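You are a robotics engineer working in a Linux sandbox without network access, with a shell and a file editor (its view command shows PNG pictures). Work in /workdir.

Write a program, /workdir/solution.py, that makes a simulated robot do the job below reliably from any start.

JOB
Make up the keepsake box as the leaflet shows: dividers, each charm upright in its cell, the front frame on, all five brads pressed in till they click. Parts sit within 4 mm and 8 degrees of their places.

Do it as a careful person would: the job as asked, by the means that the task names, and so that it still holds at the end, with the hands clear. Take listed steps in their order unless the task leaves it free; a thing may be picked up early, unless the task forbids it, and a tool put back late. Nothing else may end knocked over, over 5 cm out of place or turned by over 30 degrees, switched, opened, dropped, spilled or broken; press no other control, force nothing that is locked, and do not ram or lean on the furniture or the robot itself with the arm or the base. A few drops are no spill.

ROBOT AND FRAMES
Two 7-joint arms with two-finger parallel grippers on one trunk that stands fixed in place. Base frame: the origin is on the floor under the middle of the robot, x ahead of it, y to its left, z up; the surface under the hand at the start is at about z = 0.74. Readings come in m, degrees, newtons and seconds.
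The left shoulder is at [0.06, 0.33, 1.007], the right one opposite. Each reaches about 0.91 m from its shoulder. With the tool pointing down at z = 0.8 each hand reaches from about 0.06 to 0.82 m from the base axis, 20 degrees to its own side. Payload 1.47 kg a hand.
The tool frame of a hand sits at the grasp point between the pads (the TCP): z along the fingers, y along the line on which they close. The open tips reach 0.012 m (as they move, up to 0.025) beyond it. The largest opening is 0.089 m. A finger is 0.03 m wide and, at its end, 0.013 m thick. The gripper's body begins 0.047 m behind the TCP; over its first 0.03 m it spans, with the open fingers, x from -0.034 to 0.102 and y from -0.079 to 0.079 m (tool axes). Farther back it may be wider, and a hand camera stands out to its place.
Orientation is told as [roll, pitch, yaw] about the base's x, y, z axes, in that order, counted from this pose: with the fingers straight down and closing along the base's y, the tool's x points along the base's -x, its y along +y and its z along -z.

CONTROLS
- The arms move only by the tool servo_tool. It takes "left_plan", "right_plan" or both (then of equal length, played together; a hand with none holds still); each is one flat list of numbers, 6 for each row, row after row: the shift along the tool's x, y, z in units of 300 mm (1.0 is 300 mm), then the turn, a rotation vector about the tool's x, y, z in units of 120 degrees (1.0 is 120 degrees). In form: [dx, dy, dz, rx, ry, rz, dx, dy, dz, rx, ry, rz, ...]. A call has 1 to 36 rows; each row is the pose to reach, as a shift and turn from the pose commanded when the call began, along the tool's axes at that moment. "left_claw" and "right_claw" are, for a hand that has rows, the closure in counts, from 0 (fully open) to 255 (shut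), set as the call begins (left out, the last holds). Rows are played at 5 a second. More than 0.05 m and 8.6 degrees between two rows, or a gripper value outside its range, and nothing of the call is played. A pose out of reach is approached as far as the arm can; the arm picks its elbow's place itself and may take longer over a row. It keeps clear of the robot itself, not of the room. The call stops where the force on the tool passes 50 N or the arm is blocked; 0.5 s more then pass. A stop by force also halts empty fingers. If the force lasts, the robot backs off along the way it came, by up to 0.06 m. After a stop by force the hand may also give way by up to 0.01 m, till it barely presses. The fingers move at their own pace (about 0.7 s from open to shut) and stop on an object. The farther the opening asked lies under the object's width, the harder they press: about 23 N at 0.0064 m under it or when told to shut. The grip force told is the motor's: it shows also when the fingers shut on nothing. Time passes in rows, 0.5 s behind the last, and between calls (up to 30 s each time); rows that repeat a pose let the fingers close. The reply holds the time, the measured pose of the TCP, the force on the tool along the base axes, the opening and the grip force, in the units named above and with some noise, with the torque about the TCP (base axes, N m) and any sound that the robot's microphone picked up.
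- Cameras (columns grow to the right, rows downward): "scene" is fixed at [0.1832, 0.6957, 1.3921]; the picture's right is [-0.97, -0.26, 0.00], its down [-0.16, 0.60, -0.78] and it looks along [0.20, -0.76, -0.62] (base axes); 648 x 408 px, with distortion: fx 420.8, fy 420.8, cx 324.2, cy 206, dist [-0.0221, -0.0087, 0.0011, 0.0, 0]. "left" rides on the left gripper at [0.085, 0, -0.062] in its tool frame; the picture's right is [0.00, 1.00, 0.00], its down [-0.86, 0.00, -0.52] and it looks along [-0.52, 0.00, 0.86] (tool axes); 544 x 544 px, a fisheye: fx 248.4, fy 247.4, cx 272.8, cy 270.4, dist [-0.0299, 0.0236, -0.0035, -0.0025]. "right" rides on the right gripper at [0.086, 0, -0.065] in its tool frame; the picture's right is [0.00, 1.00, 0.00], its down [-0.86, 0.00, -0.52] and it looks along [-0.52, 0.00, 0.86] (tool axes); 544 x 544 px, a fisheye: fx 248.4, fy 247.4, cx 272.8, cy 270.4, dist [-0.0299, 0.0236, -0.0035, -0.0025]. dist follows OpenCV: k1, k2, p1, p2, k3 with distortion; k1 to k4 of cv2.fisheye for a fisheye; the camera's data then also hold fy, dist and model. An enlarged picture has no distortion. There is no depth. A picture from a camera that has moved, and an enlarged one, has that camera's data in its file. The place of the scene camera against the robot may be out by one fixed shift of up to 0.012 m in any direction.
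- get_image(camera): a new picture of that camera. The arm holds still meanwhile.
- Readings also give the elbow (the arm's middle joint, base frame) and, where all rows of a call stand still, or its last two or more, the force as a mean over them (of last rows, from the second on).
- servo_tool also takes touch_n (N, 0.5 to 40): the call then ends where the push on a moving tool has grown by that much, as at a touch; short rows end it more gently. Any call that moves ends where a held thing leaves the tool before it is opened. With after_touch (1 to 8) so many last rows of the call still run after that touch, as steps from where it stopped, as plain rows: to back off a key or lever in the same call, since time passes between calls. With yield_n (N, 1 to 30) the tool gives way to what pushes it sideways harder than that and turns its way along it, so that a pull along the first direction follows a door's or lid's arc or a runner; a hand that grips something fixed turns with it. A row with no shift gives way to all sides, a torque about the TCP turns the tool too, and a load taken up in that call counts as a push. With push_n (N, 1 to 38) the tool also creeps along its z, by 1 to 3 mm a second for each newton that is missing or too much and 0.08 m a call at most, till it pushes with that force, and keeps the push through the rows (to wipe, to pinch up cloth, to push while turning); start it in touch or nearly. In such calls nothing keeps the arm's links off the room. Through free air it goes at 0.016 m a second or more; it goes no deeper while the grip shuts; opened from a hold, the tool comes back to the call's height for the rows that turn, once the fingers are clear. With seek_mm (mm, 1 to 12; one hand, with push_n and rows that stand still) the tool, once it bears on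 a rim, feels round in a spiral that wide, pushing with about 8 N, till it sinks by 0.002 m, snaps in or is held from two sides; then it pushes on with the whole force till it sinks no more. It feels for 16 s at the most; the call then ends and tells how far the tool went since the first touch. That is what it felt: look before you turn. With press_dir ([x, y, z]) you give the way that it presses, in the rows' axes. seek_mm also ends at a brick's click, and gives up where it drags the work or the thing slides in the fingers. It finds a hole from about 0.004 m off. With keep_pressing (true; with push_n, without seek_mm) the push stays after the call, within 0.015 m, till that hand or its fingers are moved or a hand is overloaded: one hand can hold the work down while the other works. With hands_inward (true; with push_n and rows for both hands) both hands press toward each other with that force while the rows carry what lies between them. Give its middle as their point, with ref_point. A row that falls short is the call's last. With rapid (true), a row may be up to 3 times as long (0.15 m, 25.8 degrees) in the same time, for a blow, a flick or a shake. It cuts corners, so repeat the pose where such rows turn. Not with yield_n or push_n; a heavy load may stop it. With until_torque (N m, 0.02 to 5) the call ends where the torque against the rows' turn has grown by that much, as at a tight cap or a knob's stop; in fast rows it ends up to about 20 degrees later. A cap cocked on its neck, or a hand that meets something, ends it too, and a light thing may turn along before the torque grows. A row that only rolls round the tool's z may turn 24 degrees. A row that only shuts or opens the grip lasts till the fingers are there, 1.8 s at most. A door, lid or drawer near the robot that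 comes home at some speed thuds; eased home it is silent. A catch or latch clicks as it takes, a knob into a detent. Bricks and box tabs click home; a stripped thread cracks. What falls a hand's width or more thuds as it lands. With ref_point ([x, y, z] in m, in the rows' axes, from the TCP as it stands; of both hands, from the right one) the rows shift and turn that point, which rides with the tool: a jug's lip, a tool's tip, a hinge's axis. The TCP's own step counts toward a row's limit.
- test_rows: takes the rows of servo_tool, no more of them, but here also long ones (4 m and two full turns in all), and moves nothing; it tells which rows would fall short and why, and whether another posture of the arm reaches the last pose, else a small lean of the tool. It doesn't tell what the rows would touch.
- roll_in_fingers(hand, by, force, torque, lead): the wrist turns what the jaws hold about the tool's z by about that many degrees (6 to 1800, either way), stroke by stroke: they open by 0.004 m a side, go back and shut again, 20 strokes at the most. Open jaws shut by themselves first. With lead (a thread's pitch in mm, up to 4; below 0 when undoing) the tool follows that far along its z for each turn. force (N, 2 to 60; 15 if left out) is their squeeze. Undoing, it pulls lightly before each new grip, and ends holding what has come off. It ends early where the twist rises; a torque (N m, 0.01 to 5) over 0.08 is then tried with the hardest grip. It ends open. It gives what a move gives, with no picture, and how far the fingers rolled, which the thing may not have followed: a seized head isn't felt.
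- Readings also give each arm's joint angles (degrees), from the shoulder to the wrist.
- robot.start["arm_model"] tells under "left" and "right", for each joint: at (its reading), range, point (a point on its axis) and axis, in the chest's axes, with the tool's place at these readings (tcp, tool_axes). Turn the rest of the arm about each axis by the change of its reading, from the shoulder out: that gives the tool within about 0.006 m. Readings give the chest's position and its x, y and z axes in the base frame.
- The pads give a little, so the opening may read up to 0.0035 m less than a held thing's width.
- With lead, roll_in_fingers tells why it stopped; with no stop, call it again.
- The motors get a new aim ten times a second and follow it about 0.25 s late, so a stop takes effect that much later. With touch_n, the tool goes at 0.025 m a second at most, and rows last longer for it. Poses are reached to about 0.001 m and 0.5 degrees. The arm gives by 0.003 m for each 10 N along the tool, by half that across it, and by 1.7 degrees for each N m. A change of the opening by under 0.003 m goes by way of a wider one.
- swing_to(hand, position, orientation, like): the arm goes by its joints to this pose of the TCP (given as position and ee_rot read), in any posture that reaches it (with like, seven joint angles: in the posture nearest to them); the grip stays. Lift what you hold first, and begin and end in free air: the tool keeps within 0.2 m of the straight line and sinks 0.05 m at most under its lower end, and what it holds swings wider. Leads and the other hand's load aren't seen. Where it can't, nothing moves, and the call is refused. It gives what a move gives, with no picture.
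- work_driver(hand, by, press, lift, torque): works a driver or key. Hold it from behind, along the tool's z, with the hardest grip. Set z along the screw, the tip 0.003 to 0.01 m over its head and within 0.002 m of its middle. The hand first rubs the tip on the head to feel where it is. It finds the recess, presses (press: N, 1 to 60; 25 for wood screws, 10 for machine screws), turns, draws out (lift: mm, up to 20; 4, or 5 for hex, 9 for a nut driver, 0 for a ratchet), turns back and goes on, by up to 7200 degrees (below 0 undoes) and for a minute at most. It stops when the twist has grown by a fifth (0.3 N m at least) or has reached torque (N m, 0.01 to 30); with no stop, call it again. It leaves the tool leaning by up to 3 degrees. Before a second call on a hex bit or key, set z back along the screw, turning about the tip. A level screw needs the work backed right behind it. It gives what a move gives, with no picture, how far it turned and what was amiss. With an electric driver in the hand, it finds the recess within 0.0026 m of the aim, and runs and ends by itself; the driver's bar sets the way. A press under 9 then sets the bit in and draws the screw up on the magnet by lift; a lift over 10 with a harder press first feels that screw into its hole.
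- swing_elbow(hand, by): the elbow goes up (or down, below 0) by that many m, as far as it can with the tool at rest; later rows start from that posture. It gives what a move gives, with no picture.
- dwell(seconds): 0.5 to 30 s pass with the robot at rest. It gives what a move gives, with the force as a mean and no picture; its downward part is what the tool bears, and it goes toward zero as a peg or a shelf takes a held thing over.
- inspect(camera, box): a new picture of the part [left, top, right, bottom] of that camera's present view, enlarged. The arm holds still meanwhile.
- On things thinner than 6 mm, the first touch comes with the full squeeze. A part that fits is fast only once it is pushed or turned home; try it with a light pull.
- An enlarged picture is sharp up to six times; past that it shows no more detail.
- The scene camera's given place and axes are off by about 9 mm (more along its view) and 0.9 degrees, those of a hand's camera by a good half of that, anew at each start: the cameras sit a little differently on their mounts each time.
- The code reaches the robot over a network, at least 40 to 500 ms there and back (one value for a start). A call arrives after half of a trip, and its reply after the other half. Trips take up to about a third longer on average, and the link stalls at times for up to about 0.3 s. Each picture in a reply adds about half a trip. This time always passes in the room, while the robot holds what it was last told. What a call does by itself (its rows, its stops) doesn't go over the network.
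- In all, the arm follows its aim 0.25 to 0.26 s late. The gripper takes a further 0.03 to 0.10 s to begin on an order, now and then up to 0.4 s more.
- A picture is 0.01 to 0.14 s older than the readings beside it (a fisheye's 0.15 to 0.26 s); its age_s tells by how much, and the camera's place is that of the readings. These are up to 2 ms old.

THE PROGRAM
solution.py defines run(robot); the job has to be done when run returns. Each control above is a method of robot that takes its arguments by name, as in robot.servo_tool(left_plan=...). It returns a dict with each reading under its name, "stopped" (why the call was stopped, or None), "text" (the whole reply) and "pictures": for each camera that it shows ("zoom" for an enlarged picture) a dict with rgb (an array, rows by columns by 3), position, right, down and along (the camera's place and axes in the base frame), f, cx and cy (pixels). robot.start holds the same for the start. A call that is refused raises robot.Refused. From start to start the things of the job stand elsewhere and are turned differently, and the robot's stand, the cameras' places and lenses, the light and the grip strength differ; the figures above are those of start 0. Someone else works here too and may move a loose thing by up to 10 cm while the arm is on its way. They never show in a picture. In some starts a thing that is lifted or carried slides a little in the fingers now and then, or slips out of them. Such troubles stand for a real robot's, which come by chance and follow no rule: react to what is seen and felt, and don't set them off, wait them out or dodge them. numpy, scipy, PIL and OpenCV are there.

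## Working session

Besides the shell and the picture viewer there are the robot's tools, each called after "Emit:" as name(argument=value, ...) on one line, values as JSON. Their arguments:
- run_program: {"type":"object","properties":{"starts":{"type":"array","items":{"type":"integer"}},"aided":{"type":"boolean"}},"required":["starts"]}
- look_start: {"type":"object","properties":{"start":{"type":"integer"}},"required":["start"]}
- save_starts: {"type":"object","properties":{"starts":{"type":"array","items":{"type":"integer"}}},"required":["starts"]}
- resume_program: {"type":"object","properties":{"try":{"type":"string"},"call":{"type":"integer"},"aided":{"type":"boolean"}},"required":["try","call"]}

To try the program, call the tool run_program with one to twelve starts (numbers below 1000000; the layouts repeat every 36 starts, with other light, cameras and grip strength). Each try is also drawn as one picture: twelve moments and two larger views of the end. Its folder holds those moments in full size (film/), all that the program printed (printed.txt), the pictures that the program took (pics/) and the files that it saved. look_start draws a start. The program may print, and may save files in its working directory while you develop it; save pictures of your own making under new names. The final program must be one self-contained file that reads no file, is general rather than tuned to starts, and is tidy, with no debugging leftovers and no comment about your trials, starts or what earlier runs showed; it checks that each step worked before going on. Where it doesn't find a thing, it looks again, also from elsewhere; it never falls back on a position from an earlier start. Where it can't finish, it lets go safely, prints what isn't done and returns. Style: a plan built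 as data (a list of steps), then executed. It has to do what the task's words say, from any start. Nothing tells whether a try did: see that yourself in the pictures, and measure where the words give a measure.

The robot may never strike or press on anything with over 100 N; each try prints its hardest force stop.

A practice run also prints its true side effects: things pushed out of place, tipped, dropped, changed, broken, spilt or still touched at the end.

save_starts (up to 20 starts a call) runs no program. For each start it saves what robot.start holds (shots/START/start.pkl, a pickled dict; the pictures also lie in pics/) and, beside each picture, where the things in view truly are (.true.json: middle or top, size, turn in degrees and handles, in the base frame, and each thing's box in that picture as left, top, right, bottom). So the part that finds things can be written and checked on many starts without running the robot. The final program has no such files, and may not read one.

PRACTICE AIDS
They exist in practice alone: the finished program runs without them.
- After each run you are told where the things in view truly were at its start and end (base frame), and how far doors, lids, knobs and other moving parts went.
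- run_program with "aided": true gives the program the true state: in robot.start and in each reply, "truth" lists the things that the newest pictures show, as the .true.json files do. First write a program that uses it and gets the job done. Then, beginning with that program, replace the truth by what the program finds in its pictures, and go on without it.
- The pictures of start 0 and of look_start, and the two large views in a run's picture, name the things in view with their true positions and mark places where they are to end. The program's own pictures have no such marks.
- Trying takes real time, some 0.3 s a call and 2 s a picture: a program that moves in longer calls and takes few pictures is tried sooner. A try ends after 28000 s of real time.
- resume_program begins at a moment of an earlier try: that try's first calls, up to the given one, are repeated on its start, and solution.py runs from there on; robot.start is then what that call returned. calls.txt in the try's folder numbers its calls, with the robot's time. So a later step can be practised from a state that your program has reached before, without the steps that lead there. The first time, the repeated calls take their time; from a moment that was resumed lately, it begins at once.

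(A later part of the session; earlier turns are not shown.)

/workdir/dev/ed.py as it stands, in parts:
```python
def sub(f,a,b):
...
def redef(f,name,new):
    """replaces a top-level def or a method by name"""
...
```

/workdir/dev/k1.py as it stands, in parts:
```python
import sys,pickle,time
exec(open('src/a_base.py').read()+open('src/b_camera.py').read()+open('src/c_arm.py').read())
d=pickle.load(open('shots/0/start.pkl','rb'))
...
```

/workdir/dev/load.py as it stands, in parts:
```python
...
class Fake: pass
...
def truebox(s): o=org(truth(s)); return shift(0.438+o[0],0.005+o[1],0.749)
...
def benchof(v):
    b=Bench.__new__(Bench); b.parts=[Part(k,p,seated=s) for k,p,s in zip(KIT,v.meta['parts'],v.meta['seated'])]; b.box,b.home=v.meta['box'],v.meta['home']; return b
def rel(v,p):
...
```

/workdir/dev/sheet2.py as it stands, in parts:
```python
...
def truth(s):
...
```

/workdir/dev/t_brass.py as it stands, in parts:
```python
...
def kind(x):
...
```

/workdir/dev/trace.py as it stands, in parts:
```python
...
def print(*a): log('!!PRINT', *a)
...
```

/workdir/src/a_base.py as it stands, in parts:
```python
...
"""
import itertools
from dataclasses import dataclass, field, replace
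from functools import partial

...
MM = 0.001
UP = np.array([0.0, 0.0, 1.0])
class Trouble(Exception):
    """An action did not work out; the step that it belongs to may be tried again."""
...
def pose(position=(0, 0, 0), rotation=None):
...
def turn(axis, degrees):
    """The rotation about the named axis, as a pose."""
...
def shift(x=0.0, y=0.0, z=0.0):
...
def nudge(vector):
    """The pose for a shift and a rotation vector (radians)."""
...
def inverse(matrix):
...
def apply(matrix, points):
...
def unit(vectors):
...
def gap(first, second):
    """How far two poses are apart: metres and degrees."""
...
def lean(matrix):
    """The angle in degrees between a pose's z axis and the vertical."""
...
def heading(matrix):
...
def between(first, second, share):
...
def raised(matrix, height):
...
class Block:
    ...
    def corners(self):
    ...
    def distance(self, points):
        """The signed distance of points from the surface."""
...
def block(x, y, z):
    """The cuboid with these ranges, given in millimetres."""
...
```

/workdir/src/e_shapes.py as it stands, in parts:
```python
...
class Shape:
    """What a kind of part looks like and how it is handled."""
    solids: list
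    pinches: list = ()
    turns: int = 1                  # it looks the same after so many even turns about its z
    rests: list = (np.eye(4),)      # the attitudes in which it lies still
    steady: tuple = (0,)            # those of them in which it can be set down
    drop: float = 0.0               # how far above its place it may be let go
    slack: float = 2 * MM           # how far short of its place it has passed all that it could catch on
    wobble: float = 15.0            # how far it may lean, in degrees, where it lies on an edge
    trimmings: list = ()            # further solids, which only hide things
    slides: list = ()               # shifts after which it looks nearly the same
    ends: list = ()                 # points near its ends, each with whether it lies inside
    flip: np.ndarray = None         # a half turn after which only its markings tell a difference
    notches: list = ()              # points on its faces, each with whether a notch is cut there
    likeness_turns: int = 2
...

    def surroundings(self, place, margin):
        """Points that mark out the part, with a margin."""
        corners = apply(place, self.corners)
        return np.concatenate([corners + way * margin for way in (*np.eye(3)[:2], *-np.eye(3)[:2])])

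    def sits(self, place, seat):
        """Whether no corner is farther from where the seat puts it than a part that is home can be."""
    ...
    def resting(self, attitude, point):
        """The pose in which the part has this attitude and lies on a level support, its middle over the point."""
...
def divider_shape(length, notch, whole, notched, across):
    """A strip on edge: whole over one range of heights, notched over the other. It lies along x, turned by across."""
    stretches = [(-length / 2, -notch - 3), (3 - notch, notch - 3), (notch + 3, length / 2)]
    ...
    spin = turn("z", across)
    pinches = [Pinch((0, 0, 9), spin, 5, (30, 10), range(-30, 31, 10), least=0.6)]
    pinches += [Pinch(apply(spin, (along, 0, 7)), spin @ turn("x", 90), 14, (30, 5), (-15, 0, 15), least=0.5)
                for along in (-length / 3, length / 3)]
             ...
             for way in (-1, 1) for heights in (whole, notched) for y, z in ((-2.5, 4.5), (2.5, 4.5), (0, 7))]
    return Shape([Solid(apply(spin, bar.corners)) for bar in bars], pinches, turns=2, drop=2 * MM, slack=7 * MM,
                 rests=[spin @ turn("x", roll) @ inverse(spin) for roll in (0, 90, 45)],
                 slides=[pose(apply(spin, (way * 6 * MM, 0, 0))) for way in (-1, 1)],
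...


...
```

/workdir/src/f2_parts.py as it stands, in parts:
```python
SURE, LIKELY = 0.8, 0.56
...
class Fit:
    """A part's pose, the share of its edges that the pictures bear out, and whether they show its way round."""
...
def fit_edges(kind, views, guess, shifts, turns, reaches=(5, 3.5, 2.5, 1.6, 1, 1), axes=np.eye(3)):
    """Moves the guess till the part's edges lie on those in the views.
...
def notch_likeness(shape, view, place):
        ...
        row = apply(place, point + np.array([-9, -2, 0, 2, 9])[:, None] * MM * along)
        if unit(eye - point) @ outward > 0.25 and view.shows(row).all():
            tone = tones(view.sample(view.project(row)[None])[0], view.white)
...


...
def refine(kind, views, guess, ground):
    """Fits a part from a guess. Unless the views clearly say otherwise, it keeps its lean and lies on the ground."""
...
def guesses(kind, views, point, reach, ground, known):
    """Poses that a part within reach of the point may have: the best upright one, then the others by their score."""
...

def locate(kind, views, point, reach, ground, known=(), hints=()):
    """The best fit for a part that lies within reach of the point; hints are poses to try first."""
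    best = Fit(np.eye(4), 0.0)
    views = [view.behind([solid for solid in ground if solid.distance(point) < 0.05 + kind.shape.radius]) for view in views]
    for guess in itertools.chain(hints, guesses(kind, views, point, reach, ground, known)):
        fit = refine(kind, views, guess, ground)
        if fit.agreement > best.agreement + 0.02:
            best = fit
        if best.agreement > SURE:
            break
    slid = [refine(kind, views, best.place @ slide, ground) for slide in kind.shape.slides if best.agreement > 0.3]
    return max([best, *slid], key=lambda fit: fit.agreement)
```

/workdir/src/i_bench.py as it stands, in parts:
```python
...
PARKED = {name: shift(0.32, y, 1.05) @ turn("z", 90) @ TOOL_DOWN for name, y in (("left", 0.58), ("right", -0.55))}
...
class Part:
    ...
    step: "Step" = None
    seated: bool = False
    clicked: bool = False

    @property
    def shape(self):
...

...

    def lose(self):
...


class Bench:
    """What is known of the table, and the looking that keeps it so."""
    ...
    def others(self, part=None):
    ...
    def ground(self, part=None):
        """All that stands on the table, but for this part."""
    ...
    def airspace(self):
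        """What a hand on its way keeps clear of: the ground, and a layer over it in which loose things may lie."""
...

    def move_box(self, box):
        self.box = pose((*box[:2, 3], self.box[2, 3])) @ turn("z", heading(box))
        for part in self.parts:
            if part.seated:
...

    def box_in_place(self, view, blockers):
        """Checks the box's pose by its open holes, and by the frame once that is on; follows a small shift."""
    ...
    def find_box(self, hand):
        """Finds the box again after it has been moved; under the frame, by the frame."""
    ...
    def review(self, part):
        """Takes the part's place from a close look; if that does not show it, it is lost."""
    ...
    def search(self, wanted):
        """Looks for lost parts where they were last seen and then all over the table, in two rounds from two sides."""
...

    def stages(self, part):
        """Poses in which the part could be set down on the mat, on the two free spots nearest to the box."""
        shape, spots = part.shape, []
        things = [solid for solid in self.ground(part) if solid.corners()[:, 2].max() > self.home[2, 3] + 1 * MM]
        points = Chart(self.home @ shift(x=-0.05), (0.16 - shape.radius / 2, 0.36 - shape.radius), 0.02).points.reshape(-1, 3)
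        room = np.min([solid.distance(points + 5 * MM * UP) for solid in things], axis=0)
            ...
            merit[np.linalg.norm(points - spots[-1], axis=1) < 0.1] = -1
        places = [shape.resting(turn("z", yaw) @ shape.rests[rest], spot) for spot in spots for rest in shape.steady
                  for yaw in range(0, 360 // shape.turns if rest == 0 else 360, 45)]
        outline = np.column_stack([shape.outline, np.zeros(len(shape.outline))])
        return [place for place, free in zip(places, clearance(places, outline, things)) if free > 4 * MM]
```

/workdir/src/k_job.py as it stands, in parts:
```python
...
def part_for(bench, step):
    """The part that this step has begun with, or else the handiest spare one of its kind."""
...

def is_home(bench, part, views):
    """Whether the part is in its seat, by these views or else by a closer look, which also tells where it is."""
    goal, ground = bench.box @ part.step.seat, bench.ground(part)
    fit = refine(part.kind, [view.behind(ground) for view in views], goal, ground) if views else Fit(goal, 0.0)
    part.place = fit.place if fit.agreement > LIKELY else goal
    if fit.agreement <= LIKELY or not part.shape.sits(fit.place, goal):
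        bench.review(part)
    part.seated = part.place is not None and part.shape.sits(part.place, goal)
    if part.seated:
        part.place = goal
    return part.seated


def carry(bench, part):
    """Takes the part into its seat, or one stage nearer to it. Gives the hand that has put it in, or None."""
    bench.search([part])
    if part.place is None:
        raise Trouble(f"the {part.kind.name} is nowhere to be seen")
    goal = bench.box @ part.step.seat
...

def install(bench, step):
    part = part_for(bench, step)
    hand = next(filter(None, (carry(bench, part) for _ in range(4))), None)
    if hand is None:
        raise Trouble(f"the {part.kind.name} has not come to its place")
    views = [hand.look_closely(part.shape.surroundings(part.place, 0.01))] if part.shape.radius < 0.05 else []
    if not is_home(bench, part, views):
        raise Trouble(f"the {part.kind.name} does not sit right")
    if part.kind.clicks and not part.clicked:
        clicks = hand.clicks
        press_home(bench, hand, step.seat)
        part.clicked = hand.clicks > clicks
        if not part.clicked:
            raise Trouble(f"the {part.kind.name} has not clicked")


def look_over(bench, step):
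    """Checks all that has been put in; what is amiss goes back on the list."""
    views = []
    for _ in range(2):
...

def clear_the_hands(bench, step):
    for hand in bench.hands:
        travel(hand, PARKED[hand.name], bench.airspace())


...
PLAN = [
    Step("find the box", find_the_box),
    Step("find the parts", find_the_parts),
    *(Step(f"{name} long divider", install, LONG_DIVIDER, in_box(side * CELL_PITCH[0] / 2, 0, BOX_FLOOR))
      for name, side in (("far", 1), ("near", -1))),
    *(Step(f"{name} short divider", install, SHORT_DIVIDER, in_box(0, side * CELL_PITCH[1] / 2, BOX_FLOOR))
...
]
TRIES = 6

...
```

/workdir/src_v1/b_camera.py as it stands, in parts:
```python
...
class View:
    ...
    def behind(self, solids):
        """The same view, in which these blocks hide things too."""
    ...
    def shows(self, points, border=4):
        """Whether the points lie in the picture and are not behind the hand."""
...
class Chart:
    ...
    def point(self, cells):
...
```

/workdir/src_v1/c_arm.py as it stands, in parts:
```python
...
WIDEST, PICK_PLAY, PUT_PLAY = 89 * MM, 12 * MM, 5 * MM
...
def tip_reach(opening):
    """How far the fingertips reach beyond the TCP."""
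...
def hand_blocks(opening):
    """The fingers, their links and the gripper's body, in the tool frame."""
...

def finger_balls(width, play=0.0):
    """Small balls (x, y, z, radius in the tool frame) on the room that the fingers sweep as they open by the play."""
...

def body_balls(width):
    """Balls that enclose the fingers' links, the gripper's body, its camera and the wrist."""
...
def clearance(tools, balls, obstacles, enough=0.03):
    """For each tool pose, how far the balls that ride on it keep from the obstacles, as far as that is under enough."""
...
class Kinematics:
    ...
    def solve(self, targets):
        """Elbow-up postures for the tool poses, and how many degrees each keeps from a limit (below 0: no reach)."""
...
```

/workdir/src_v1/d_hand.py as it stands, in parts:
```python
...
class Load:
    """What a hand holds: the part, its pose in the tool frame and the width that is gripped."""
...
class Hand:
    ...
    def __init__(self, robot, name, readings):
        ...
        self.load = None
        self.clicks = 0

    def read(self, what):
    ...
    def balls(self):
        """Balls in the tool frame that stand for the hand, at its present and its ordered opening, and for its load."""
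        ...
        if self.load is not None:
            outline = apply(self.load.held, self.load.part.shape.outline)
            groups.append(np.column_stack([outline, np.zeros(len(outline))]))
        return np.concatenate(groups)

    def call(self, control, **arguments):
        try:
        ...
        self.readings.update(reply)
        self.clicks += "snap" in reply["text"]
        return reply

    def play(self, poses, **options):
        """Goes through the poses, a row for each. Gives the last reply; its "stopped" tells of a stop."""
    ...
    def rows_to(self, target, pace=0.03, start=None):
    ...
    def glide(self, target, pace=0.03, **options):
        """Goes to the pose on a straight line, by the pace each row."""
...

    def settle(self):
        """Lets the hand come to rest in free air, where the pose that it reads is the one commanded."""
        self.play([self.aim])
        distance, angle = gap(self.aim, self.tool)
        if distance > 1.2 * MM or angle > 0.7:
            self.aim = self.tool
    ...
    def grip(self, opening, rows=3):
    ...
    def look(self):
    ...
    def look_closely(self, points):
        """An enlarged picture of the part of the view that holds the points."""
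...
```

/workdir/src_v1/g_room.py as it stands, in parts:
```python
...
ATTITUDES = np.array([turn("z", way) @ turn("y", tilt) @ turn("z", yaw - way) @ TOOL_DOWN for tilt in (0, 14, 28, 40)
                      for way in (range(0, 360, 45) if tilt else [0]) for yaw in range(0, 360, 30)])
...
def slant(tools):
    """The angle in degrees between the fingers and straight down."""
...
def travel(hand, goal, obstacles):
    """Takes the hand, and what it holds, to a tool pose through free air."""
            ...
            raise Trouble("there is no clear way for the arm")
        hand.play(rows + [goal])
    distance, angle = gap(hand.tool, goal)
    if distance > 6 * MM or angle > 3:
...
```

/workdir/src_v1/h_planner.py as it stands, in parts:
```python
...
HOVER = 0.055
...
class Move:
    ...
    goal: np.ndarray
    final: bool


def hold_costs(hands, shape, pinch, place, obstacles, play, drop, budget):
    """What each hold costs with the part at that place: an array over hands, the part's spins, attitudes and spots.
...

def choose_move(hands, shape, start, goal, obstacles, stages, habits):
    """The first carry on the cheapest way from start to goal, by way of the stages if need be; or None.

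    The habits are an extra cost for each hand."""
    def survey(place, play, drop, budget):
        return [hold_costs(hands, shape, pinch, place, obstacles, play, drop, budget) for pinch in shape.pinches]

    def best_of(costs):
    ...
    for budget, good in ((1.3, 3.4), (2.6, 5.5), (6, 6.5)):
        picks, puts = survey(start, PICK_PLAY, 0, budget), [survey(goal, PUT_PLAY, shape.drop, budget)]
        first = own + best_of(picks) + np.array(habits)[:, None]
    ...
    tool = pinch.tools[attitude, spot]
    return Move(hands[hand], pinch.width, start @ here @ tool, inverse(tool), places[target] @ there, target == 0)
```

```bash
cd /workdir && cat > /tmp/e1.py <<'EOF'
exec(open('/workdir/dev/ed.py').read())
sub('a_base.py','import itertools\n','import itertools\nimport re\n')
# ---- hand
sub('d_hand.py','        self.clicks = 0\n','        self.sounds = []\n')
sub('d_hand.py','''        self.clicks += "snap" in reply["text"]\n''','''        self.sounds += re.findall(r"\\b(?:snap|pop)\\b", reply["text"])\n''')
redef('d_hand.py','settle','''    def settle(self):
        """Lets the hand come to rest in free air. A small bob frees an arm that has stopped short."""
        self.play([raised(self.aim, 3 * MM), self.aim, self.aim])
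        self.aim = self.tool
''')
sub('d_hand.py','''    def call(self, control''','''    def bulk(self):
        """Blocks that stand for the hand and its load where they are now."""
        carried = [] if self.load is None else self.load.part.shape.blocks(self.tool @ self.load.held)
        return hand_bulk(self.tool, self.opening) + carried

    def call(self, control''')
sub('c_arm.py','''def finger_balls(''','''def hand_bulk(tool, opening):
    """The whole hand at a tool pose, with its camera and its wrist."""
    blocks = hand_blocks(opening) + [block((34, 108), (-24, 24), (-140, -42)), block((-55, 55), (-55, 55), (-300, -120))]
    return [solid.moved(tool) for solid in blocks]


def finger_balls(''')
# ---- shapes
sub('e_shapes.py','14, (30, 5), (-15, 0, 15), least=0.5)','14, (30, 4), (-15, 0, 15), least=0.5)')
sub('e_shapes.py','slack=7 * MM,\n                 rests=[spin @ turn("x", roll) @ inverse(spin) for roll in (0, 90, 45)],','slack=5 * MM,\n                 rests=[spin @ turn("x", roll) @ inverse(spin) for roll in (0, 90, 45)], passed=(2,),')
sub('e_shapes.py','''    drop: float = 0.0 ''','''    passed: tuple = ()              # those in which it can go from hand to hand
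    drop: float = 0.0 ''')
# ---- seeing
sub('f2_parts.py','''        if unit(eye - point) @ outward > 0.25 and view.shows(row).all():''','''        heart = apply(place, shape.middle + along * (point @ along))
        crossed = any(solid.distance(heart) < 3 * MM for solid in view.blockers)
        if unit(eye - point) @ outward > 0.25 and view.shows(row).all() and not crossed:''')
redef('f2_parts.py','locate','''def locate(kind, views, point, reach, ground, known=(), hints=()):
    """The best fit for a part that lies within reach of the point. Hints are poses that are tried first and favoured."""
    best, bar = Fit(np.eye(4), 0.0), 0.0
    views = [view.behind([solid for solid in ground if solid.distance(point) < 0.05 + kind.shape.radius]) for view in views]
    for index, guess in enumerate(itertools.chain(hints, guesses(kind, views, point, reach, ground, known))):
        fit = refine(kind, views, guess, ground)
        if fit.agreement > bar:
            best, bar = fit, fit.agreement + (0.07 if index < len(hints) and fit.agreement > LIKELY else 0.02)
        if best.agreement > SURE:
            break
    slid = [refine(kind, views, best.place @ slide, ground) for slide in kind.shape.slides if best.agreement > 0.3]
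    return max([best, *slid], key=lambda fit: fit.agreement)
''')
# ---- room
sub('g_room.py','''        hand.play(rows + [goal])
    distance''','''        hand.play(rows)
    if not hand.readings["stopped"]:
        hand.settle()
    distance''')
# ---- planner
sub('h_planner.py','''    final: bool
''','''    final: bool
    cost: float
    passes: bool = False
''')
sub('h_planner.py','''def choose_move(hands, shape, start, goal, obstacles, stages, habits):
    """The first carry on the cheapest way from start to goal, by way of the stages if need be; or None.

    The habits are an extra cost for each hand."""
    def survey(place, play, drop, budget):
        return [hold_costs(hands, shape, pinch, place, obstacles, play, drop, budget) for pinch in shape.pinches]
''','''def choose_move(hands, shape, start, goal, obstacles, stages=list, habits=(0,), at_start=()):
    """The first carry on the cheapest way from start to goal, by way of the stages if need be; or None.

    The habits are an extra cost for each hand. At the start there may be further obstacles."""
    def survey(place, play, drop, budget, further=()):
        return [hold_costs(hands, shape, pinch, place, [*obstacles, *further], play, drop, budget) for pinch in shape.pinches]
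''')
sub('h_planner.py','survey(start, PICK_PLAY, 0, budget), [','survey(start, PICK_PLAY, 0, budget, at_start), [')
sub('h_planner.py','''inverse(tool), places[target] @ there, target == 0)
''','''inverse(tool), places[target] @ there, target == 0,
                totals.min())


def choose_passing(hands, shape, start, goal, obstacles, point):
    """The cheapest carry to a point in the air at which the other hand can take the part on to its goal; or None."""
    options = []
    for (giver, taker), rest, yaw in itertools.product((hands, hands[::-1]), shape.passed, range(0, 360, 45)):
        meeting = shape.resting(turn("z", yaw) @ shape.rests[rest], point)
        first = choose_move([giver], shape, start, meeting, obstacles)
        if first is not None:
            tool = first.goal @ inverse(first.held)
            facing = tool[:3, 2] @ (taker.arm.shoulder - giver.arm.shoulder) > 0.1
            second = facing and choose_move([taker], shape, meeting, goal, obstacles, at_start=hand_bulk(tool, first.width))
            options += [replace(first, final=False, passes=True, cost=first.cost + second.cost)] if second else []
    return min(options, key=lambda move: move.cost, default=None)
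''')
# ---- bench
sub('i_bench.py','''    clicked: bool = False

''','''    sounds: list = field(default_factory=list)

    @property
    def clicked(self):
        return self.sounds[-1:] == ["snap"]

''')
redef('i_bench.py','send','''    def partner(self, hand):
        return self.hands[hand is self.hands[0]]

    def move(self, hand, tool):
        """Takes a hand to a tool pose, past the other."""
        travel(hand, tool, self.airspace() + self.partner(hand).bulk())

    def park(self, hand):
        if gap(hand.tool, PARKED[hand.name])[0] > 0.02:
            self.move(hand, PARKED[hand.name])

    def send(self, hand, tool):
        """Takes a hand to a tool pose, once the other is out of the way."""
        self.park(self.partner(hand))
        self.active = hand
        self.move(hand, tool)
''')
sub('i_bench.py','''    def stages(self, part):
        """Poses in which the part could be set down on the mat, on the two free spots nearest to the box."""
        shape, spots = part.shape, []
        things = [solid for solid in self.ground(part) if solid.corners()[:, 2].max() > self.home[2, 3] + 1 * MM]
''','''    def things(self, part):
        """All that stands higher than the mat, but for this part."""
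        return [solid for solid in self.ground(part) if solid.corners()[:, 2].max() > self.home[2, 3] + 1 * MM]

    def free_spots(self, part):
        """The two spots on the mat nearest to the box that have room for the part."""
        shape, things, spots = part.shape, self.things(part), []
''')
sub('i_bench.py','''        places = [shape.resting(turn("z", yaw) @ shape.rests[rest], spot) for spot in spots for rest in shape.steady
                  for yaw in range(0, 360 // shape.turns if rest == 0 else 360, 45)]
        outline = np.column_stack([shape.outline, np.zeros(len(shape.outline))])
        return [place for place, free in zip(places, clearance(places, outline, things)) if free > 4 * MM]
''','''        return spots

    def stages(self, part):
        """Poses in which the part could be set down on the mat."""
        shape = part.shape
        places = [shape.resting(turn("z", yaw) @ shape.rests[rest], spot) for spot in self.free_spots(part)
                  for rest in shape.steady for yaw in range(0, 360 // shape.turns if rest == 0 else 360, 45)]
        return [place for place, free in zip(places, clearance(places, shape.balls(), self.things(part))) if free > 4 * MM]
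''')
sub('e_shapes.py','''    def surroundings(self''','''    def balls(self, place=np.eye(4)):
        return np.column_stack([apply(place, self.outline), np.zeros(len(self.outline))])

    def surroundings(self''')
sub('d_hand.py','''            outline = apply(self.load.held, self.load.part.shape.outline)
            groups.append(np.column_stack([outline, np.zeros(len(outline))]))
''','''            groups.append(self.load.part.shape.balls(self.load.held))
''')
EOF
python3 /tmp/e1.py
cat > src/j_handling.py <<'EOF'
# ----------------------------------------------------------------------------------------------------------- handling

TOUCH = 4.0
MEETING = (-0.1, 0, 0.07)


def way_in(tool, width, obstacles):
    """The poses on the way down to a tool pose: the hover, and one from which the fingers slide in freely."""
    def room(way):
        sliding = [pose(way * distance) @ tool for distance in np.linspace(5, 30, 6) * MM]
        return clearance(sliding, finger_balls(width), obstacles, 2 * MM).min()

    across = tool[:3, 1]
    near = pose(0.03 * max([unit(UP - across[2] * across), -tool[:3, 2]], key=room)) @ tool
    return raised(near, HOVER - near[2, 3] + tool[2, 3]), near


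def draw_back(hand, hover, near):
    hand.play(hand.rows_to(near, 0.008) + hand.rows_to(hover, 0.015, near) + [hover])


def feel_along(hand, poses, pace=0.004):
    """Goes through the poses slowly, till it has felt a touch twice. Gives how far the tool is from the last one."""
    rows = [row for start, end in zip([hand.aim, *poses], poses) for row in hand.rows_to(end, pace, start)]
    if hand.play(rows + rows[-1:], touch_n=TOUCH)["stopped"]:
        nearest = np.argmin([gap(row, hand.aim)[0] for row in rows])
        hand.play(rows[nearest + 1:] + rows[-1:], touch_n=TOUCH)
    return gap(hand.tool, poses[-1])[0]


def press(hand, depth, force):
    """Presses straight down, by that depth at most."""
    hand.play(hand.rows_to(raised(hand.aim, -depth), 1 * MM), touch_n=force)


def downward(hand):
    return (hand.tool[:3, :3].T @ -UP).tolist()


def close_on(hand, part, tool, place, width):
    """Shuts the fingers, which were sent to that tool pose, on a part at that place. Gives whether they hold it."""
    hand.grip(0)
    if abs(hand.opening - width) > min(3 * MM, width / 2):
        hand.grip(width + PICK_PLAY)
        return False
    held = inverse(hand.tool) @ place
    hand.load = Load(part, shift(y=inverse(tool)[1] @ place[:, 3] - held[1, 3]) @ held, width)
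    return True


def pick(bench, part, move):
    """Takes the part up. Gives False, with the part left lying, if a last look shows it somewhere else."""
    hand, wider = move.hand, move.width + PICK_PLAY
    hover = way_in(move.pick, wider, bench.ground())[0]
    bench.send(hand, hover)
    hand.grip(wider, rows=1)
    view = hand.look_closely(part.shape.surroundings(part.place, 0.012))
    fit = fit_edges(part.kind, [view.behind(bench.ground(part))], part.place, (1.5, 1.5, 0.5), (0.7, 0.7, 2))
    if fit.agreement < LIKELY or gap(fit.place, part.place)[0] > 3 * MM:
        before = part.place
        bench.review(part)
        if part.place is None or not part.shape.sits(part.place, before):
            return False
        bench.send(hand, hover)
        fit = Fit(before, 1.0)
    tool, part.place = fit.place @ inverse(part.place) @ move.pick, fit.place
    hover, near = way_in(tool, wider, bench.ground())
    if feel_along(hand, [hover, near, tool], pace=0.005) > 2.5 * MM:
        hand.glide(hover, 0.015)
        for neighbour in bench.others():
            if np.linalg.norm(neighbour.middle - part.middle) < 0.06 + neighbour.shape.radius and not neighbour.seated:
                bench.review(neighbour)
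        raise Trouble(f"the fingers met something on their way to the {part.kind.name}")
    if not close_on(hand, part, tool, part.place, move.width):
        draw_back(hand, hover, near)
        bench.review(part)
        raise Trouble(f"the fingers did not close on the {part.kind.name}")
    part.lose()
    hand.glide(raised(hand.aim, HOVER), 0.008)
    return True


def measure_hold(hand, wide=None):
    """Looks at how the part sits in the fingers, in which it may have slid down and turned a little."""
    load, tool = hand.load, hand.tool
    before, pads = tool @ load.held, apply(tool, (0, 0, tip_reach(load.width) - 6 * MM))
    views = [hand.look_closely(load.part.shape.surroundings(before, 8 * MM))] + [wide] * (wide is not None)
    across = tool[:3, 1]
    down = unit(across[2] * across - UP)
    axes = np.column_stack([np.cross(across, down), across, down])

    def fit(slide, angle, shifts, turns):
        guess = pose(pads + slide * MM * down) @ nudge([0, 0, 0, *np.radians(angle) * across]) @ pose(-pads) @ before
        return fit_edges(load.part.kind, views, guess, shifts, turns, axes=axes)

    def merit(option):
        moved = np.abs((apply(option.place @ inverse(before), pads) - pads) @ axes) / MM
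        return option.agreement - moved @ (0.04, 0.04, 0.012) - 0.012 * gap(option.place, before)[1]

    options = [fit(0, 0, (1, 0.4, 0.7), (1, 2, 1))]
    if options[0].agreement < SURE:
        options += [fit(slide, angle, (1.5, 0.4, 3), (1, 4, 1)) for slide in (0, 4, 8) for angle in (0, -8, 8)]
    best = max(options, key=merit)
    if best.agreement > 0.45:
        load.held = inverse(tool) @ best.place


def hand_over(bench, move, goal):
    """Has the other hand take the held part over in the air. Gives the move that this hand is to go on with."""
    giver, taker = move.hand, bench.partner(move.hand)
    part = giver.load.part
    bench.send(giver, move.goal @ inverse(giver.load.held))
    measure_hold(giver, giver.look())
    place, bulk = giver.tool @ giver.load.held, hand_bulk(giver.tool, giver.opening)
    onward = choose_move([taker], part.shape, place, goal, bench.ground(), at_start=bulk)
    if onward is None:
        raise Trouble(f"the {taker.name} hand cannot take the {part.kind.name} over")
    bench.move(taker, onward.pick @ shift(z=-HOVER))
    taker.grip(onward.width + PICK_PLAY, rows=1)
    view = taker.look_closely(part.shape.surroundings(place, 0.012)).behind(bulk)
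    fit = fit_edges(part.kind, [view, giver.look().behind(taker.bulk())], place, 1.5, 2)
    seen = fit.place if fit.agreement > LIKELY else place
    tool = seen @ inverse(place) @ onward.pick
    taken = feel_along(taker, [tool @ shift(z=-0.03), tool]) < 2.5 * MM and close_on(taker, part, tool, seen, onward.width)
    leaving = giver if taken else taker
    leaving.load, bench.active = None, bench.partner(leaving)
    leaving.grip(leaving.opening + PICK_PLAY)
    leaving.glide(leaving.aim @ shift(z=-HOVER), 0.01)
    if not taken:
        raise Trouble(f"the {taker.name} hand did not get hold of the {part.kind.name}")
    return onward


def release_pose(load, goal, obstacles):
    """The tool pose that has the part at its goal, or as little above it as the fingers need."""
    lifts = np.arange(0, load.part.shape.drop + 2.1 * MM, 1 * MM)
    tools = np.array([raised(goal, lift) @ inverse(load.held) for lift in lifts])
    room = np.minimum(clearance(tools, finger_balls(load.width, PUT_PLAY), obstacles, 0.2 * MM),
                      clearance(tools, body_balls(load.width + PUT_PLAY), obstacles) + 3 * MM)
    best = (room - lifts / 20).argmax()
    if room[best] < -2 * MM:
        raise Trouble(f"the fingers have no room to put the {load.part.kind.name} down")
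    return tools[best]


def let_go(bench, hand, place):
    """Opens the fingers on a part that is at about that place, and draws them back."""
    load, hand.load = hand.load, None
    load.part.place = place
    hand.grip(load.width + PUT_PLAY)
    draw_back(hand, *way_in(hand.aim, load.width + PUT_PLAY, bench.ground()))


def line_up(bench, hand, seat):
    """Brings the held part over its seat, by a look at both. Gives the tool pose at which it is in."""
    load, shape = hand.load, hand.load.part.shape
    for _ in range(3):
        bench.send(hand, raised(bench.box @ seat, HOVER) @ inverse(load.held))
        wide = hand.look()
        measure_hold(hand, wide if shape.radius > 0.05 else None)
        if bench.box_in_place(wide, shape.blocks(hand.tool @ load.held)):
            return release_pose(load, bench.box @ seat, bench.ground())
        bench.find_box(hand)
    raise Trouble("the box does not stay in place")


def wiggle(hand):
    """Rubs the held part round in small circles, lightly pressed down, so that it drops into a place it nearly fits."""
    middle = pose(apply(hand.aim @ hand.load.held, hand.load.part.shape.middle))
    rubs = [shift(*(0.6 + row / 18) * MM * np.array([np.cos(row), np.sin(row)])) @ turn("z", 0.7 * np.sin(0.7 * row))
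            for row in range(18)]
    hand.play([middle @ rub @ inverse(middle) @ hand.aim for rub in rubs] + [hand.aim], push_n=3, press_dir=downward(hand))


def seek(hand):
    hand.play([hand.aim] * 5, push_n=8, seek_mm=2.5, press_dir=downward(hand))


def insert(bench, hand, seat):
    """Lowers the held part into its seat, feeling for the way in if it comes to bear too high."""
    part = hand.load.part
    for _ in range(3):
        tool = line_up(bench, hand, seat)
        feel_along(hand, [raised(tool, HOVER - 0.01), raised(tool, 0.026)], pace=0.005)
        hand.aim = between(hand.aim, hand.tool, 0.5)
        feel_along(hand, [raised(tool, min(0.023, hand.aim[2, 3] - tool[2, 3])), tool], pace=0.002)
        for remedy in (wiggle, seek, None):
            if part.clicked or hand.tool[2, 3] < tool[2, 3] + part.shape.slack:
                return
            if remedy:
                remedy(hand)
                feel_along(hand, [raised(hand.aim, min(0, tool[2, 3] - hand.aim[2, 3]))], pace=0.002)
        hand.glide(raised(tool, HOVER), 0.01)
    raise Trouble(f"the {part.kind.name} does not go into its place")


def set_down(bench, hand, place):
    """Puts the held part on the mat at that place."""
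    load = hand.load
    bench.send(hand, raised(place, HOVER) @ inverse(load.held))
    measure_hold(hand)
    tool = release_pose(load, place, bench.ground())
    feel_along(hand, [raised(tool, HOVER - 0.01), tool])
    let_go(bench, hand, place)
    bench.review(load.part)


def fingertips_on(bench, hands, point, ways=(np.zeros(3),)):
    """The hand and the tool pose that set the shut fingertips on a point, with room to move along each of the ways."""
    attitudes = ATTITUDES[slant(ATTITUDES) < 30]
    asides = [(0, 0), *itertools.product((-10, 0, 10), (-9, 9))]
    tools = np.array([pose(point) @ attitude @ shift(x * MM, y * MM, -tip_reach(0))
                      for attitude in attitudes for x, y in asides])
    costs = slant(tools) / 7 + np.tile(np.hypot(*np.transpose(asides)), len(attitudes)) / 3
    for way in ways:
        moved = pose(way) @ tools
        room = np.minimum(clearance(moved, finger_balls(0), bench.ground(), 3 * MM) + 2 * MM,
                          clearance(moved, body_balls(0), bench.ground(), 5 * MM))
        costs = np.where(room > 2.5 * MM, costs + 400 * (5 * MM - room), np.inf)
    options = []
    for hand, tool, cost in ((hand, tools[index], costs[index]) for hand in hands for index in np.argsort(costs)[:30]):
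        joints, margin = hand.arm.solve([raised(tool, HOVER), *(pose(way) @ tool for way in ways)])
        if np.isfinite(cost) and margin.min() > 3:
            options.append((cost + np.abs(joints[0] - hand.joints).max(), hand, tool))
    if not options:
        raise Trouble("the fingertips cannot be set on the part")
    return min(options, key=lambda option: option[0])[1:]


def press_home(bench, part):
    """Presses on a brad's head with the shut fingertips till it clicks."""
    place, part.place = part.place, None
    try:
        hand, tool = fingertips_on(bench, [bench.active], apply(place, (0, 0, 10 * MM)))
    finally:
        part.place = place
    bench.send(hand, raised(tool, HOVER))
    hand.grip(0)
    for force in (8, 16, 26):
        feel_along(hand, [raised(tool, 0.008)], pace=0.005)
        press(hand, 0.014, force)
        hand.glide(raised(tool, 0.015), 0.01)
        if part.clicked:
            break
    hand.glide(raised(tool, HOVER), 0.015)


def drag(bench, part):
    """Draws a part that cannot be gripped where it lies toward free room, with the shut fingertips pressed on it."""


def free_hands(bench):
    """After a mishap: lifts the hands off the table, and puts down what they still hold."""
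    for hand in bench.hands:
        load = hand.load
        if load is not None and hand.opening < load.width / 2:
            load.part.last_seen, hand.load = hand.tool[:3, 3], None
            hand.grip(load.width, rows=1)
        if bench.home is not None:
            lifts = np.arange(0, 0.1, 0.01)
            room = clearance([raised(hand.aim, lift) for lift in lifts], hand.balls(), bench.airspace(), 0.01)
            if room[0] < 0.005:
                hand.glide(raised(hand.aim, lifts[room.argmax()]), 0.01)
    for hand in bench.hands:
        if hand.load is not None:
            put_aside(bench, hand)


def put_aside(bench, hand):
    """Sets the held part down on a free spot, turned as little as may be, or else as it hangs in the hand."""
    load, part = hand.load, hand.load.part
    now = hand.tool @ load.held
    places = [stage @ spin for stage in bench.stages(part) for spin in part.shape.spins]
    places.sort(key=lambda place: slant(place @ inverse(load.held)) + gap(place, now)[1] / 10)
    places += [part.shape.resting(turn("z", yaw) @ pose(rotation=now[:3, :3]), spot + lift * UP)
               for lift in (0, 0.01) for spot in bench.free_spots(part) for yaw in (0, 90, -90, 180)]
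    for place in places:
        tool = place @ inverse(load.held)
        if slant(tool) < 68 and (hand.arm.solve([tool, raised(tool, HOVER)])[1] > 3).all():
            try:
                release_pose(load, place, bench.ground())
            except Trouble:
                continue
            return set_down(bench, hand, place)
    feel_along(hand, [raised(hand.aim, -0.2)])
    let_go(bench, hand, hand.tool @ load.held)
    bench.review(part)


EOF
```

```text
(no output)
```

```bash
cd /workdir && cat > /tmp/e2.py <<'EOF'
exec(open('/workdir/dev/ed.py').read())
redef('j_handling.py','fingertips_on','''def set_fingertips(bench, part, point, way=np.zeros(3)):
    """Brings a hand's shut fingertips just over a point of the part, with room to go along the way. Gives the hand."""
    attitudes, obstacles = ATTITUDES[slant(ATTITUDES) < 30], bench.ground(part)
    asides = np.array([(0, 0), *itertools.product((-10, 0, 10), (-9, 9))]) * MM
    tools = np.array([pose(point) @ attitude @ shift(x, y, -tip_reach(0)) for attitude in attitudes for x, y in asides])
    costs = slant(tools) / 7 + 300 * np.tile(np.linalg.norm(asides, axis=1), len(attitudes))
    for moved in (tools, pose(way) @ tools):
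        room = np.minimum(clearance(moved, finger_balls(0), obstacles, 3 * MM),
                          clearance(moved, body_balls(0), obstacles, 5 * MM) - 2 * MM)
        costs = np.where(room > 0.5 * MM, costs - 400 * room, np.inf)
    options = []
    for hand, index in itertools.product(bench.hands, np.argsort(costs)[:60]):
        joints, margin = hand.arm.solve([raised(tools[index], HOVER), tools[index], pose(way) @ tools[index]])
        if np.isfinite(costs[index]) and margin.min() > 3:
            effort = np.abs(joints[0] - hand.joints).max() + (hand is not bench.active)
            options.append((costs[index] + effort, hand, tools[index]))
    if not options:
        raise Trouble(f"the fingertips cannot be set on the {part.kind.name}")
    _, hand, tool = min(options, key=lambda option: option[0])
    bench.send(hand, raised(tool, HOVER))
    hand.grip(0)
    feel_along(hand, [raised(tool, 0.007)], pace=0.005)
    return hand
''')
redef('j_handling.py','press_home','''def press_home(bench, part):
    """Presses on a brad's head with the shut fingertips till it clicks."""
    hand = set_fingertips(bench, part, apply(part.place, (0, 0, 10 * MM)))
    above = hand.aim
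    for force in (8, 16, 26):
        press(hand, 0.014, force)
        hand.glide(above)
        if part.clicked:
            break
    hand.glide(raised(above, HOVER), 0.015)
''')
redef('j_handling.py','drag','''def drag(bench, part):
    """Draws a part that cannot be gripped where it lies toward free room, with the shut fingertips pressed on it."""
    balls = part.shape.balls(part.place)
    top = balls[balls[:, 2] > balls[:, 2].max() - 0.7 * MM, :3].mean(axis=0)
    things = [solid for solid in bench.things(part) if solid.corners()[:, 2].max() > balls[:, 2].min() + 1 * MM]
    way = max((apply(turn("z", angle), (0.025, 0, 0)) for angle in range(0, 360, 15)),
              key=lambda way: clearance([pose(way * share) for share in (0.3, 0.6, 1)], balls, things).sum())
    hand = set_fingertips(bench, part, top, way)
    part.lose()
    press(hand, 0.012, 1.5)
    hand.play(hand.rows_to(pose(way) @ hand.aim, 0.003), push_n=2, press_dir=downward(hand))
    hand.glide(raised(hand.aim, HOVER), 0.01)
''')
redef('k_job.py','is_home','''def is_home(bench, part, views):
    """Whether the part is in its seat, by these views or else by a closer look, which also tells where it is."""
    goal, ground = bench.box @ part.step.seat, bench.ground(part)
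    fit = refine(part.kind, [view.behind(ground) for view in views], goal, ground) if views else Fit(goal, 0.0)
    part.place = fit.place if fit.agreement > LIKELY else goal
    if fit.agreement <= LIKELY or not part.shape.sits(fit.place, goal):
        bench.review(part)
    if part is bench.frame and part.place is not None:
        under = part.place @ inverse(part.step.seat)
        distance, angle = gap(under, bench.box)
        if distance < 0.015 and angle < 10 and part.shape.sits(part.place, bench.level(under) @ part.step.seat):
            bench.move_box(under)
            goal = bench.box @ part.step.seat
    part.seated = part.place is not None and part.shape.sits(part.place, goal)
    if part.seated:
        part.place = goal
    return part.seated
''')
redef('k_job.py','carry','''def next_move(bench, part, goal):
    obstacles = bench.ground(part)
    habits = [0.3 * (hand is not bench.active) for hand in bench.hands]
    return (choose_move(bench.hands, part.shape, part.place, goal, obstacles, lambda: bench.stages(part), habits)
            or choose_passing(bench.hands, part.shape, part.place, goal, obstacles, apply(bench.home, MEETING)))


def carry(bench, part):
    """Takes the part into its seat, or one stage nearer to it. Gives whether it has come to its seat."""
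    bench.search([part])
    if part.place is None:
        raise Trouble(f"the {part.kind.name} is nowhere to be seen")
    goal = bench.box @ part.step.seat
    if part.shape.sits(part.place, goal) and not part.stuck:
        return True
    move = next_move(bench, part, goal)
    if move is None:
        before = part.place
        bench.review(part)
        if part.place is not None and part.shape.sits(part.place, before):
            drag(bench, part)
        return False
    if not pick(bench, part, move):
        return False
    part.stuck = False
    if move.passes:
        move = hand_over(bench, move, goal)
    if not move.final:
        set_down(bench, move.hand, move.goal)
        return False
    seat = inverse(bench.box) @ move.goal
    insert(bench, move.hand, seat)
    if part.kind.clicks and not part.clicked:
        press(move.hand, 0.006, 14)
    let_go(bench, move.hand, bench.box @ seat)
    return True
''')
redef('k_job.py','install','''def install(bench, step):
    part = part_for(bench, step)
    for hand in bench.hands:
        hand.sounds = part.sounds
    if not any(carry(bench, part) for _ in range(4)):
        raise Trouble(f"the {part.kind.name} has not come to its place")
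    hand, views = bench.active, []
    if part is not bench.frame and not bench.box_in_place(hand.look(), []):
        bench.find_box(hand)
    elif part.shape.radius < 0.05:
        views.append(hand.look_closely(part.shape.surroundings(part.place, 0.01)))
    if not is_home(bench, part, views):
        raise Trouble(f"the {part.kind.name} does not sit right")
    if part.kind.clicks and not part.clicked:
        press_home(bench, part)
        part.stuck = not part.clicked
        if part.stuck:
            raise Trouble(f"the {part.kind.name} has not clicked")
''')
redef('k_job.py','clear_the_hands','''def clear_the_hands(bench, step):
    for hand in sorted(bench.hands, key=lambda hand: hand is not bench.active):
        bench.park(hand)
''')
sub('k_job.py','TRIES = 6','TRIES = 10')
sub('i_bench.py','    seated: bool = False\n','    seated: bool = False\n    stuck: bool = False\n')
sub('i_bench.py','''    def move_box(self, box):
        self.box = pose((*box[:2, 3], self.box[2, 3])) @ turn("z", heading(box))
''','''    def level(self, box):
        return pose((*box[:2, 3], self.box[2, 3])) @ turn("z", heading(box))

    def move_box(self, box):
        self.box = self.level(box)
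''')
EOF
python3 /tmp/e2.py
sed -i "s/b.box,b.home=v.meta\['box'\],v.meta\['home'\]; return b/b.box,b.home=v.meta['box'],v.meta['home']; b.frame=b.parts[0]; return b/" dev/load.py
cat > dev/t_plan2.py <<'EOF'
# random loose poses: is there a plan?
exec(open('/workdir/dev/load.py').read())
import random
def mkbench(s,upto):
    d=pickle.load(open(f'shots/{s}/start.pkl','rb')); T=truth(s); r=Fake(); r.start=d
    b=Bench(r); b.box=b.home=truebox(s); b.active=b.hands[0]
    strip=b.box@shift(-0.1575,0.241,0); b.parts[1].place=strip
    for st in PLAN[2:upto]:
        if st.kind:
            p=next(p for p in b.parts if p.kind is st.kind and p.step is None); p.step=st; p.place=b.box@st.seat; p.seated=True
    if b.frame.place is None: b.frame.place=b.box@shift(0.005,0.243,0)
    return b
if __name__=='__main__':
  rng=np.random.default_rng(int(sys.argv[2]) if len(sys.argv)>2 else 0)
  what=sys.argv[1]
  for trial in range(10):
    s=int(rng.integers(36))
    idx={'long':2,'short':4,'brass':18,'flower':17,'charm':7}[what]
    b=mkbench(s,idx); st=PLAN[idx]; p=next(p for p in b.parts if p.kind is st.kind and p.step is None); p.step=st
    sh=p.shape
    while True:
        rest=sh.rests[1] if what in('long','short') else sh.rests[int(rng.integers(1,len(sh.rests)))]
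        if what in('long','short') and rng.random()<.5: rest=rest@sh.flip
        if what in('brass','flower') and rest is sh.rests[2]: rest=turn('x',(-1 if 0 else 1)*70)@turn('z',rng.uniform(0,60)*(what=='brass'))
        y=rng.uniform(-.3,.1) if what in('long','short','charm') else rng.uniform(-.1,.33)
        pl=sh.resting(turn('z',rng.uniform(0,360))@rest,apply(b.home,(rng.uniform(-.19,.05),y,0)))
        c=clearance([pl],sh.balls(),b.things(p))[0]
        if c>0 and (c<0.004 or trial%2): break
    p.place=pl; t0=time.time(); m=next_move(b,p,b.box@st.seat)
    print(s,what,'lean %.0f room %.0f'%(lean(pl),c*1000),(inverse(b.box)@pl)[:2,3]*1000, m and (m.hand.name,'w%.0f'%(m.width*1000),'final',m.final,'passes',m.passes,'slant %.0f->%.0f'%(slant(m.pick),slant(m.goal@inverse(m.held))),'cost %.1f'%m.cost),'%.0fs'%(time.time()-t0))
EOF
(python3 dev/t_plan2.py long & python3 dev/t_plan2.py brass > /tmp/o2; wait; cat /tmp/o2; python3 dev/t_plan2.py short & python3 dev/t_plan2.py flower > /tmp/o2; wait; cat /tmp/o2) 2>&1 | cut -c1-170
```

```text
30 long lean 90 room 1 [ -93.3956 -276.491 ] ('right', 'w14', 'final', False, 'passes', True, 'slant 0->45', 'cost 7.2') 2s
22 long lean 90 room 20 [  38.5642 -183.7678] ('right', 'w14', 'final', False, 'passes', True, 'slant 0->45', 'cost 7.4') 1s
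28 long lean 90 room 2 [-116.9033 -240.7942] ('right', 'w14', 'final', False, 'passes', True, 'slant 0->45', 'cost 7.2') 2s
4 long lean 90 room 10 [-164.1367 -135.8191] ('left', 'w14', 'final', False, 'passes', True, 'slant 0->45', 'cost 7.3') 1s
29 long lean 90 room 3 [ -85.699  -251.1209] ('right', 'w14', 'final', False, 'passes', True, 'slant 0->45', 'cost 7.4') 1s
25 long lean 90 room 30 [ -15.3179 -190.8728] ('left', 'w14', 'final', False, 'passes', True, 'slant 0->45', 'cost 7.2') 2s
28 long lean 90 room 3 [-111.6095  -70.4543] ('right', 'w14', 'final', False, 'passes', True, 'slant 0->45', 'cost 7.9') 2s
30 long lean 90 room 2 [-182.3435  -64.7589] ('left', 'w14', 'final', False, 'passes', True, 'slant 0->45', 'cost 7.2') 1s
21 long lean 90 room 1 [ -64.5062 -210.1945] ('left', 'w14', 'final', False, 'passes', True, 'slant 0->45', 'cost 7.8') 2s
15 long lean 90 room 16 [-161.6101 -217.9809] ('left', 'w14', 'final', False, 'passes', True, 'slant 15->47', 'cost 7.7') 2s
30 brass lean 70 room 3 [-140.2619  -74.5668] ('left', 'w18', 'final', np.True_, 'passes', False, 'slant 40->30', 'cost 5.7') 4s
28 brass lean 70 room 5 [-145.3911   30.1866] ('left', 'w18', 'final', np.False_, 'passes', False, 'slant 11->15', 'cost 8.9') 5s
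3 brass lean 70 room 0 [-133.5343  219.3683] None 4s
20 brass lean 180 room 11 [-147.4656  114.9883] None 6s
24 brass lean 180 room 1 [-126.4732   38.8559] None 5s
0 brass lean 70 room 30 [ 44.3244 324.9303] ('left', 'w18', 'final', np.True_, 'passes', False, 'slant 40->30', 'cost 5.5') 2s
16 brass lean 70 room 0 [-102.0105   86.2391] None 2s
34 brass lean 180 room 30 [ 29.6285 196.3997] None 6s
33 brass lean 70 room 2 [-135.7681  129.8714] None 2s
8 brass lean 70 room 30 [ -2.7223 280.0115] ('left', 'w18', 'final', np.True_, 'passes', False, 'slant 10->60', 'cost 5.3') 4s
30 short lean 90 room 0 [ -76.2482 -169.6577] ('left', 'w14', 'final', False, 'passes', True, 'slant 0->45', 'cost 7.3') 2s
22 short lean 90 room 26 [ -95.1551 -201.1137] ('right', 'w14', 'final', False, 'passes', True, 'slant 0->45', 'cost 7.5') 2s
35 short lean 90 room 1 [-156.735   -30.4319] ('left', 'w14', 'final', False, 'passes', True, 'slant 0->45', 'cost 7.3') 3s
7 short lean 90 room 5 [-169.6824  -82.6668] ('left', 'w14', 'final', False, 'passes', True, 'slant 0->45', 'cost 7.9') 2s
18 short lean 90 room 2 [ -85.2646 -103.227 ] ('right', 'w14', 'final', False, 'passes', True, 'slant 0->45', 'cost 7.4') 2s
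35 short lean 90 room 30 [ -22.9982 -244.5211] ('right', 'w14', 'final', False, 'passes', True, 'slant 0->45', 'cost 7.3') 2s
12 short lean 90 room 3 [-155.7435 -130.2566] ('left', 'w14', 'final', False, 'passes', True, 'slant 0->45', 'cost 7.3') 2s
29 short lean 90 room 15 [  10.5896 -185.4154] ('right', 'w14', 'final', False, 'passes', True, 'slant 0->45', 'cost 7.5') 2s
5 short lean 90 room 0 [-142.3333 -190.7229] ('left', 'w14', 'final', False, 'passes', True, 'slant 0->45', 'cost 7.3') 2s
20 short lean 90 room 3 [-156.6565  -30.778 ] ('right', 'w14', 'final', False, 'passes', True, 'slant 0->45', 'cost 7.4') 2s
30 flower lean 70 room 1 [-140.2619  -74.5668] ('left', 'w26', 'final', np.True_, 'passes', False, 'slant 40->30', 'cost 6.3') 1s
28 flower lean 70 room 3 [-145.3911   30.1866] ('left', 'w26', 'final', np.False_, 'passes', False, 'slant 5->15', 'cost 10.5') 3s
3 flower lean 70 room 1 [-129.2872  318.8383] None 1s
9 flower lean 70 room 17 [-58.9394 136.8988] None 1s
10 flower lean 70 room 3 [ 47.6341 121.9297] None 1s
6 flower lean 180 room 7 [-147.4656  114.9883] None 3s
24 flower lean 180 room 3 [-168.9357  -72.9549] None 2s
11 flower lean 180 room 30 [ 29.0293 275.6147] None 3s
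4 flower lean 70 room 1 [ 25.6101 116.5007] None 1s
6 flower lean 180 room 13 [-119.4582  271.4281] None 2s
```

```bash
cd /workdir && cat > /tmp/d1.py <<'EOF'
src=open('/workdir/dev/t_plan2.py').read().replace("__name__=='__main__'","0"); exec(src)
b=mkbench(34,18); st=PLAN[18]; p=next(p for p in b.parts if p.kind is st.kind and p.step is None); p.step=st; sh=p.shape
p.place=sh.resting(turn('x',180),apply(b.home,(0.03,0.196,0)))
obs=b.ground(p); stg=b.stages(p); print(len(stg), [(inverse(b.box)@s)[:3,3]*1000 for s in stg[::8]])
for nm,pl,play,drop in (('start',p.place,PICK_PLAY,0),('goal',b.box@st.seat,PUT_PLAY,sh.drop),('st0',stg[0],PUT_PLAY,.002),('st2',stg[2],PUT_PLAY,.002),('st4',stg[4],PUT_PLAY,.002)):
    for pi,tilts in zip(sh.pinches,(BRAD_TILTS,range(120,241,15))):
        c=hold_costs(b.hands,sh,pi,pl,obs,play,drop,6 if nm[:2]!='st' or nm=='start' else 4.5)+pi.costs
        m=c.min(axis=(0,1,3)).reshape(-1,2).min(axis=1)
        print(nm,{t:round(float(x),1) for t,x in zip(tilts,m) if np.isfinite(x)})
EOF
python3 /tmp/d1.py
```

```text
16 [array([ 10.  , 176.05,   9.  ]), array([  10.  , -183.95,    9.  ])]
start {-165: 0.6, -150: 1.3, -135: 2.2, -120: 3.5, 120: 3.5, 135: 2.2, 150: 1.3, 165: 0.6, 180: 0.2}
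start {120: 4.5, 135: 3.3, 150: 2.3, 165: 1.8, 180: 1.6, 195: 1.8, 210: 2.3, 225: 3.3, 240: 4.5}
goal {-10: 0.5, -5: 0.4, 5: 0.4, 10: 0.5, -60: 3.6, -45: 2.3, -30: 1.3, -15: 0.7, 0: 0.3, 15: 0.7, 30: 1.3, 45: 2.3, 60: 3.6}
goal {}
st0 {-150: 3.6, -135: 2.0, -120: 1.0, -105: 0.2, -90: 0.0, -75: 0.2, -60: 1.0, -45: 1.9, 45: 1.9, 60: 1.0, 75: 0.2, 90: 0.0, 105: 0.2, 120: 1.0, 135: 2.0, 150: 3.6}
st0 {}
st2 {-135: 2.2, -120: 1.0, -105: 0.2, -90: 0.0, -75: 0.2, -60: 1.8, 60: 1.8, 75: 0.2, 90: 0.0, 105: 0.2, 120: 1.0, 135: 2.2}
st2 {}
st4 {-135: 1.9, -120: 1.0, -105: 0.2, -90: 0.0, -75: 0.2, -60: 1.0, -45: 1.9, -30: 3.5, 30: 3.5, 45: 1.9, 60: 1.0, 75: 0.2, 90: 0.0, 105: 0.2, 120: 1.0, 135: 1.9}
st4 {}
```

```bash
cd /workdir && cat >> /tmp/d1.py <<'EOF'
print(next_move(b,p,b.box@st.seat))
pi=sh.pinches[0]
for nm,pl,play,drop in (('start',p.place,PICK_PLAY,0),('goal',b.box@st.seat,PUT_PLAY,sh.drop),('st0',stg[0],PUT_PLAY,.002)):
    c=(hold_costs(b.hands,sh,pi,pl,obs,play,drop,6)+pi.costs).min(axis=1)
    for t in (135,45):
        i=BRAD_TILTS.index(t)*2
        print(nm,t,[np.flatnonzero(np.isfinite(c[0,i+f])).tolist() for f in (0,1)])
EOF
python3 /tmp/d1.py | tail -n 8
```

```text
st4 {}
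None
start 135 [[], [39, 40]]
start 45 [[], []]
goal 135 [[], []]
goal 45 [[3, 21, 22, 23, 39, 40, 41, 42, 43, 44], [12, 13, 14, 30, 31, 32, 33, 34, 35]]
st0 135 [[21, 22, 23, 39, 40, 41, 42, 43, 44], []]
st0 45 [[], [21, 22, 23, 39, 40, 41, 42, 43, 44]]
```

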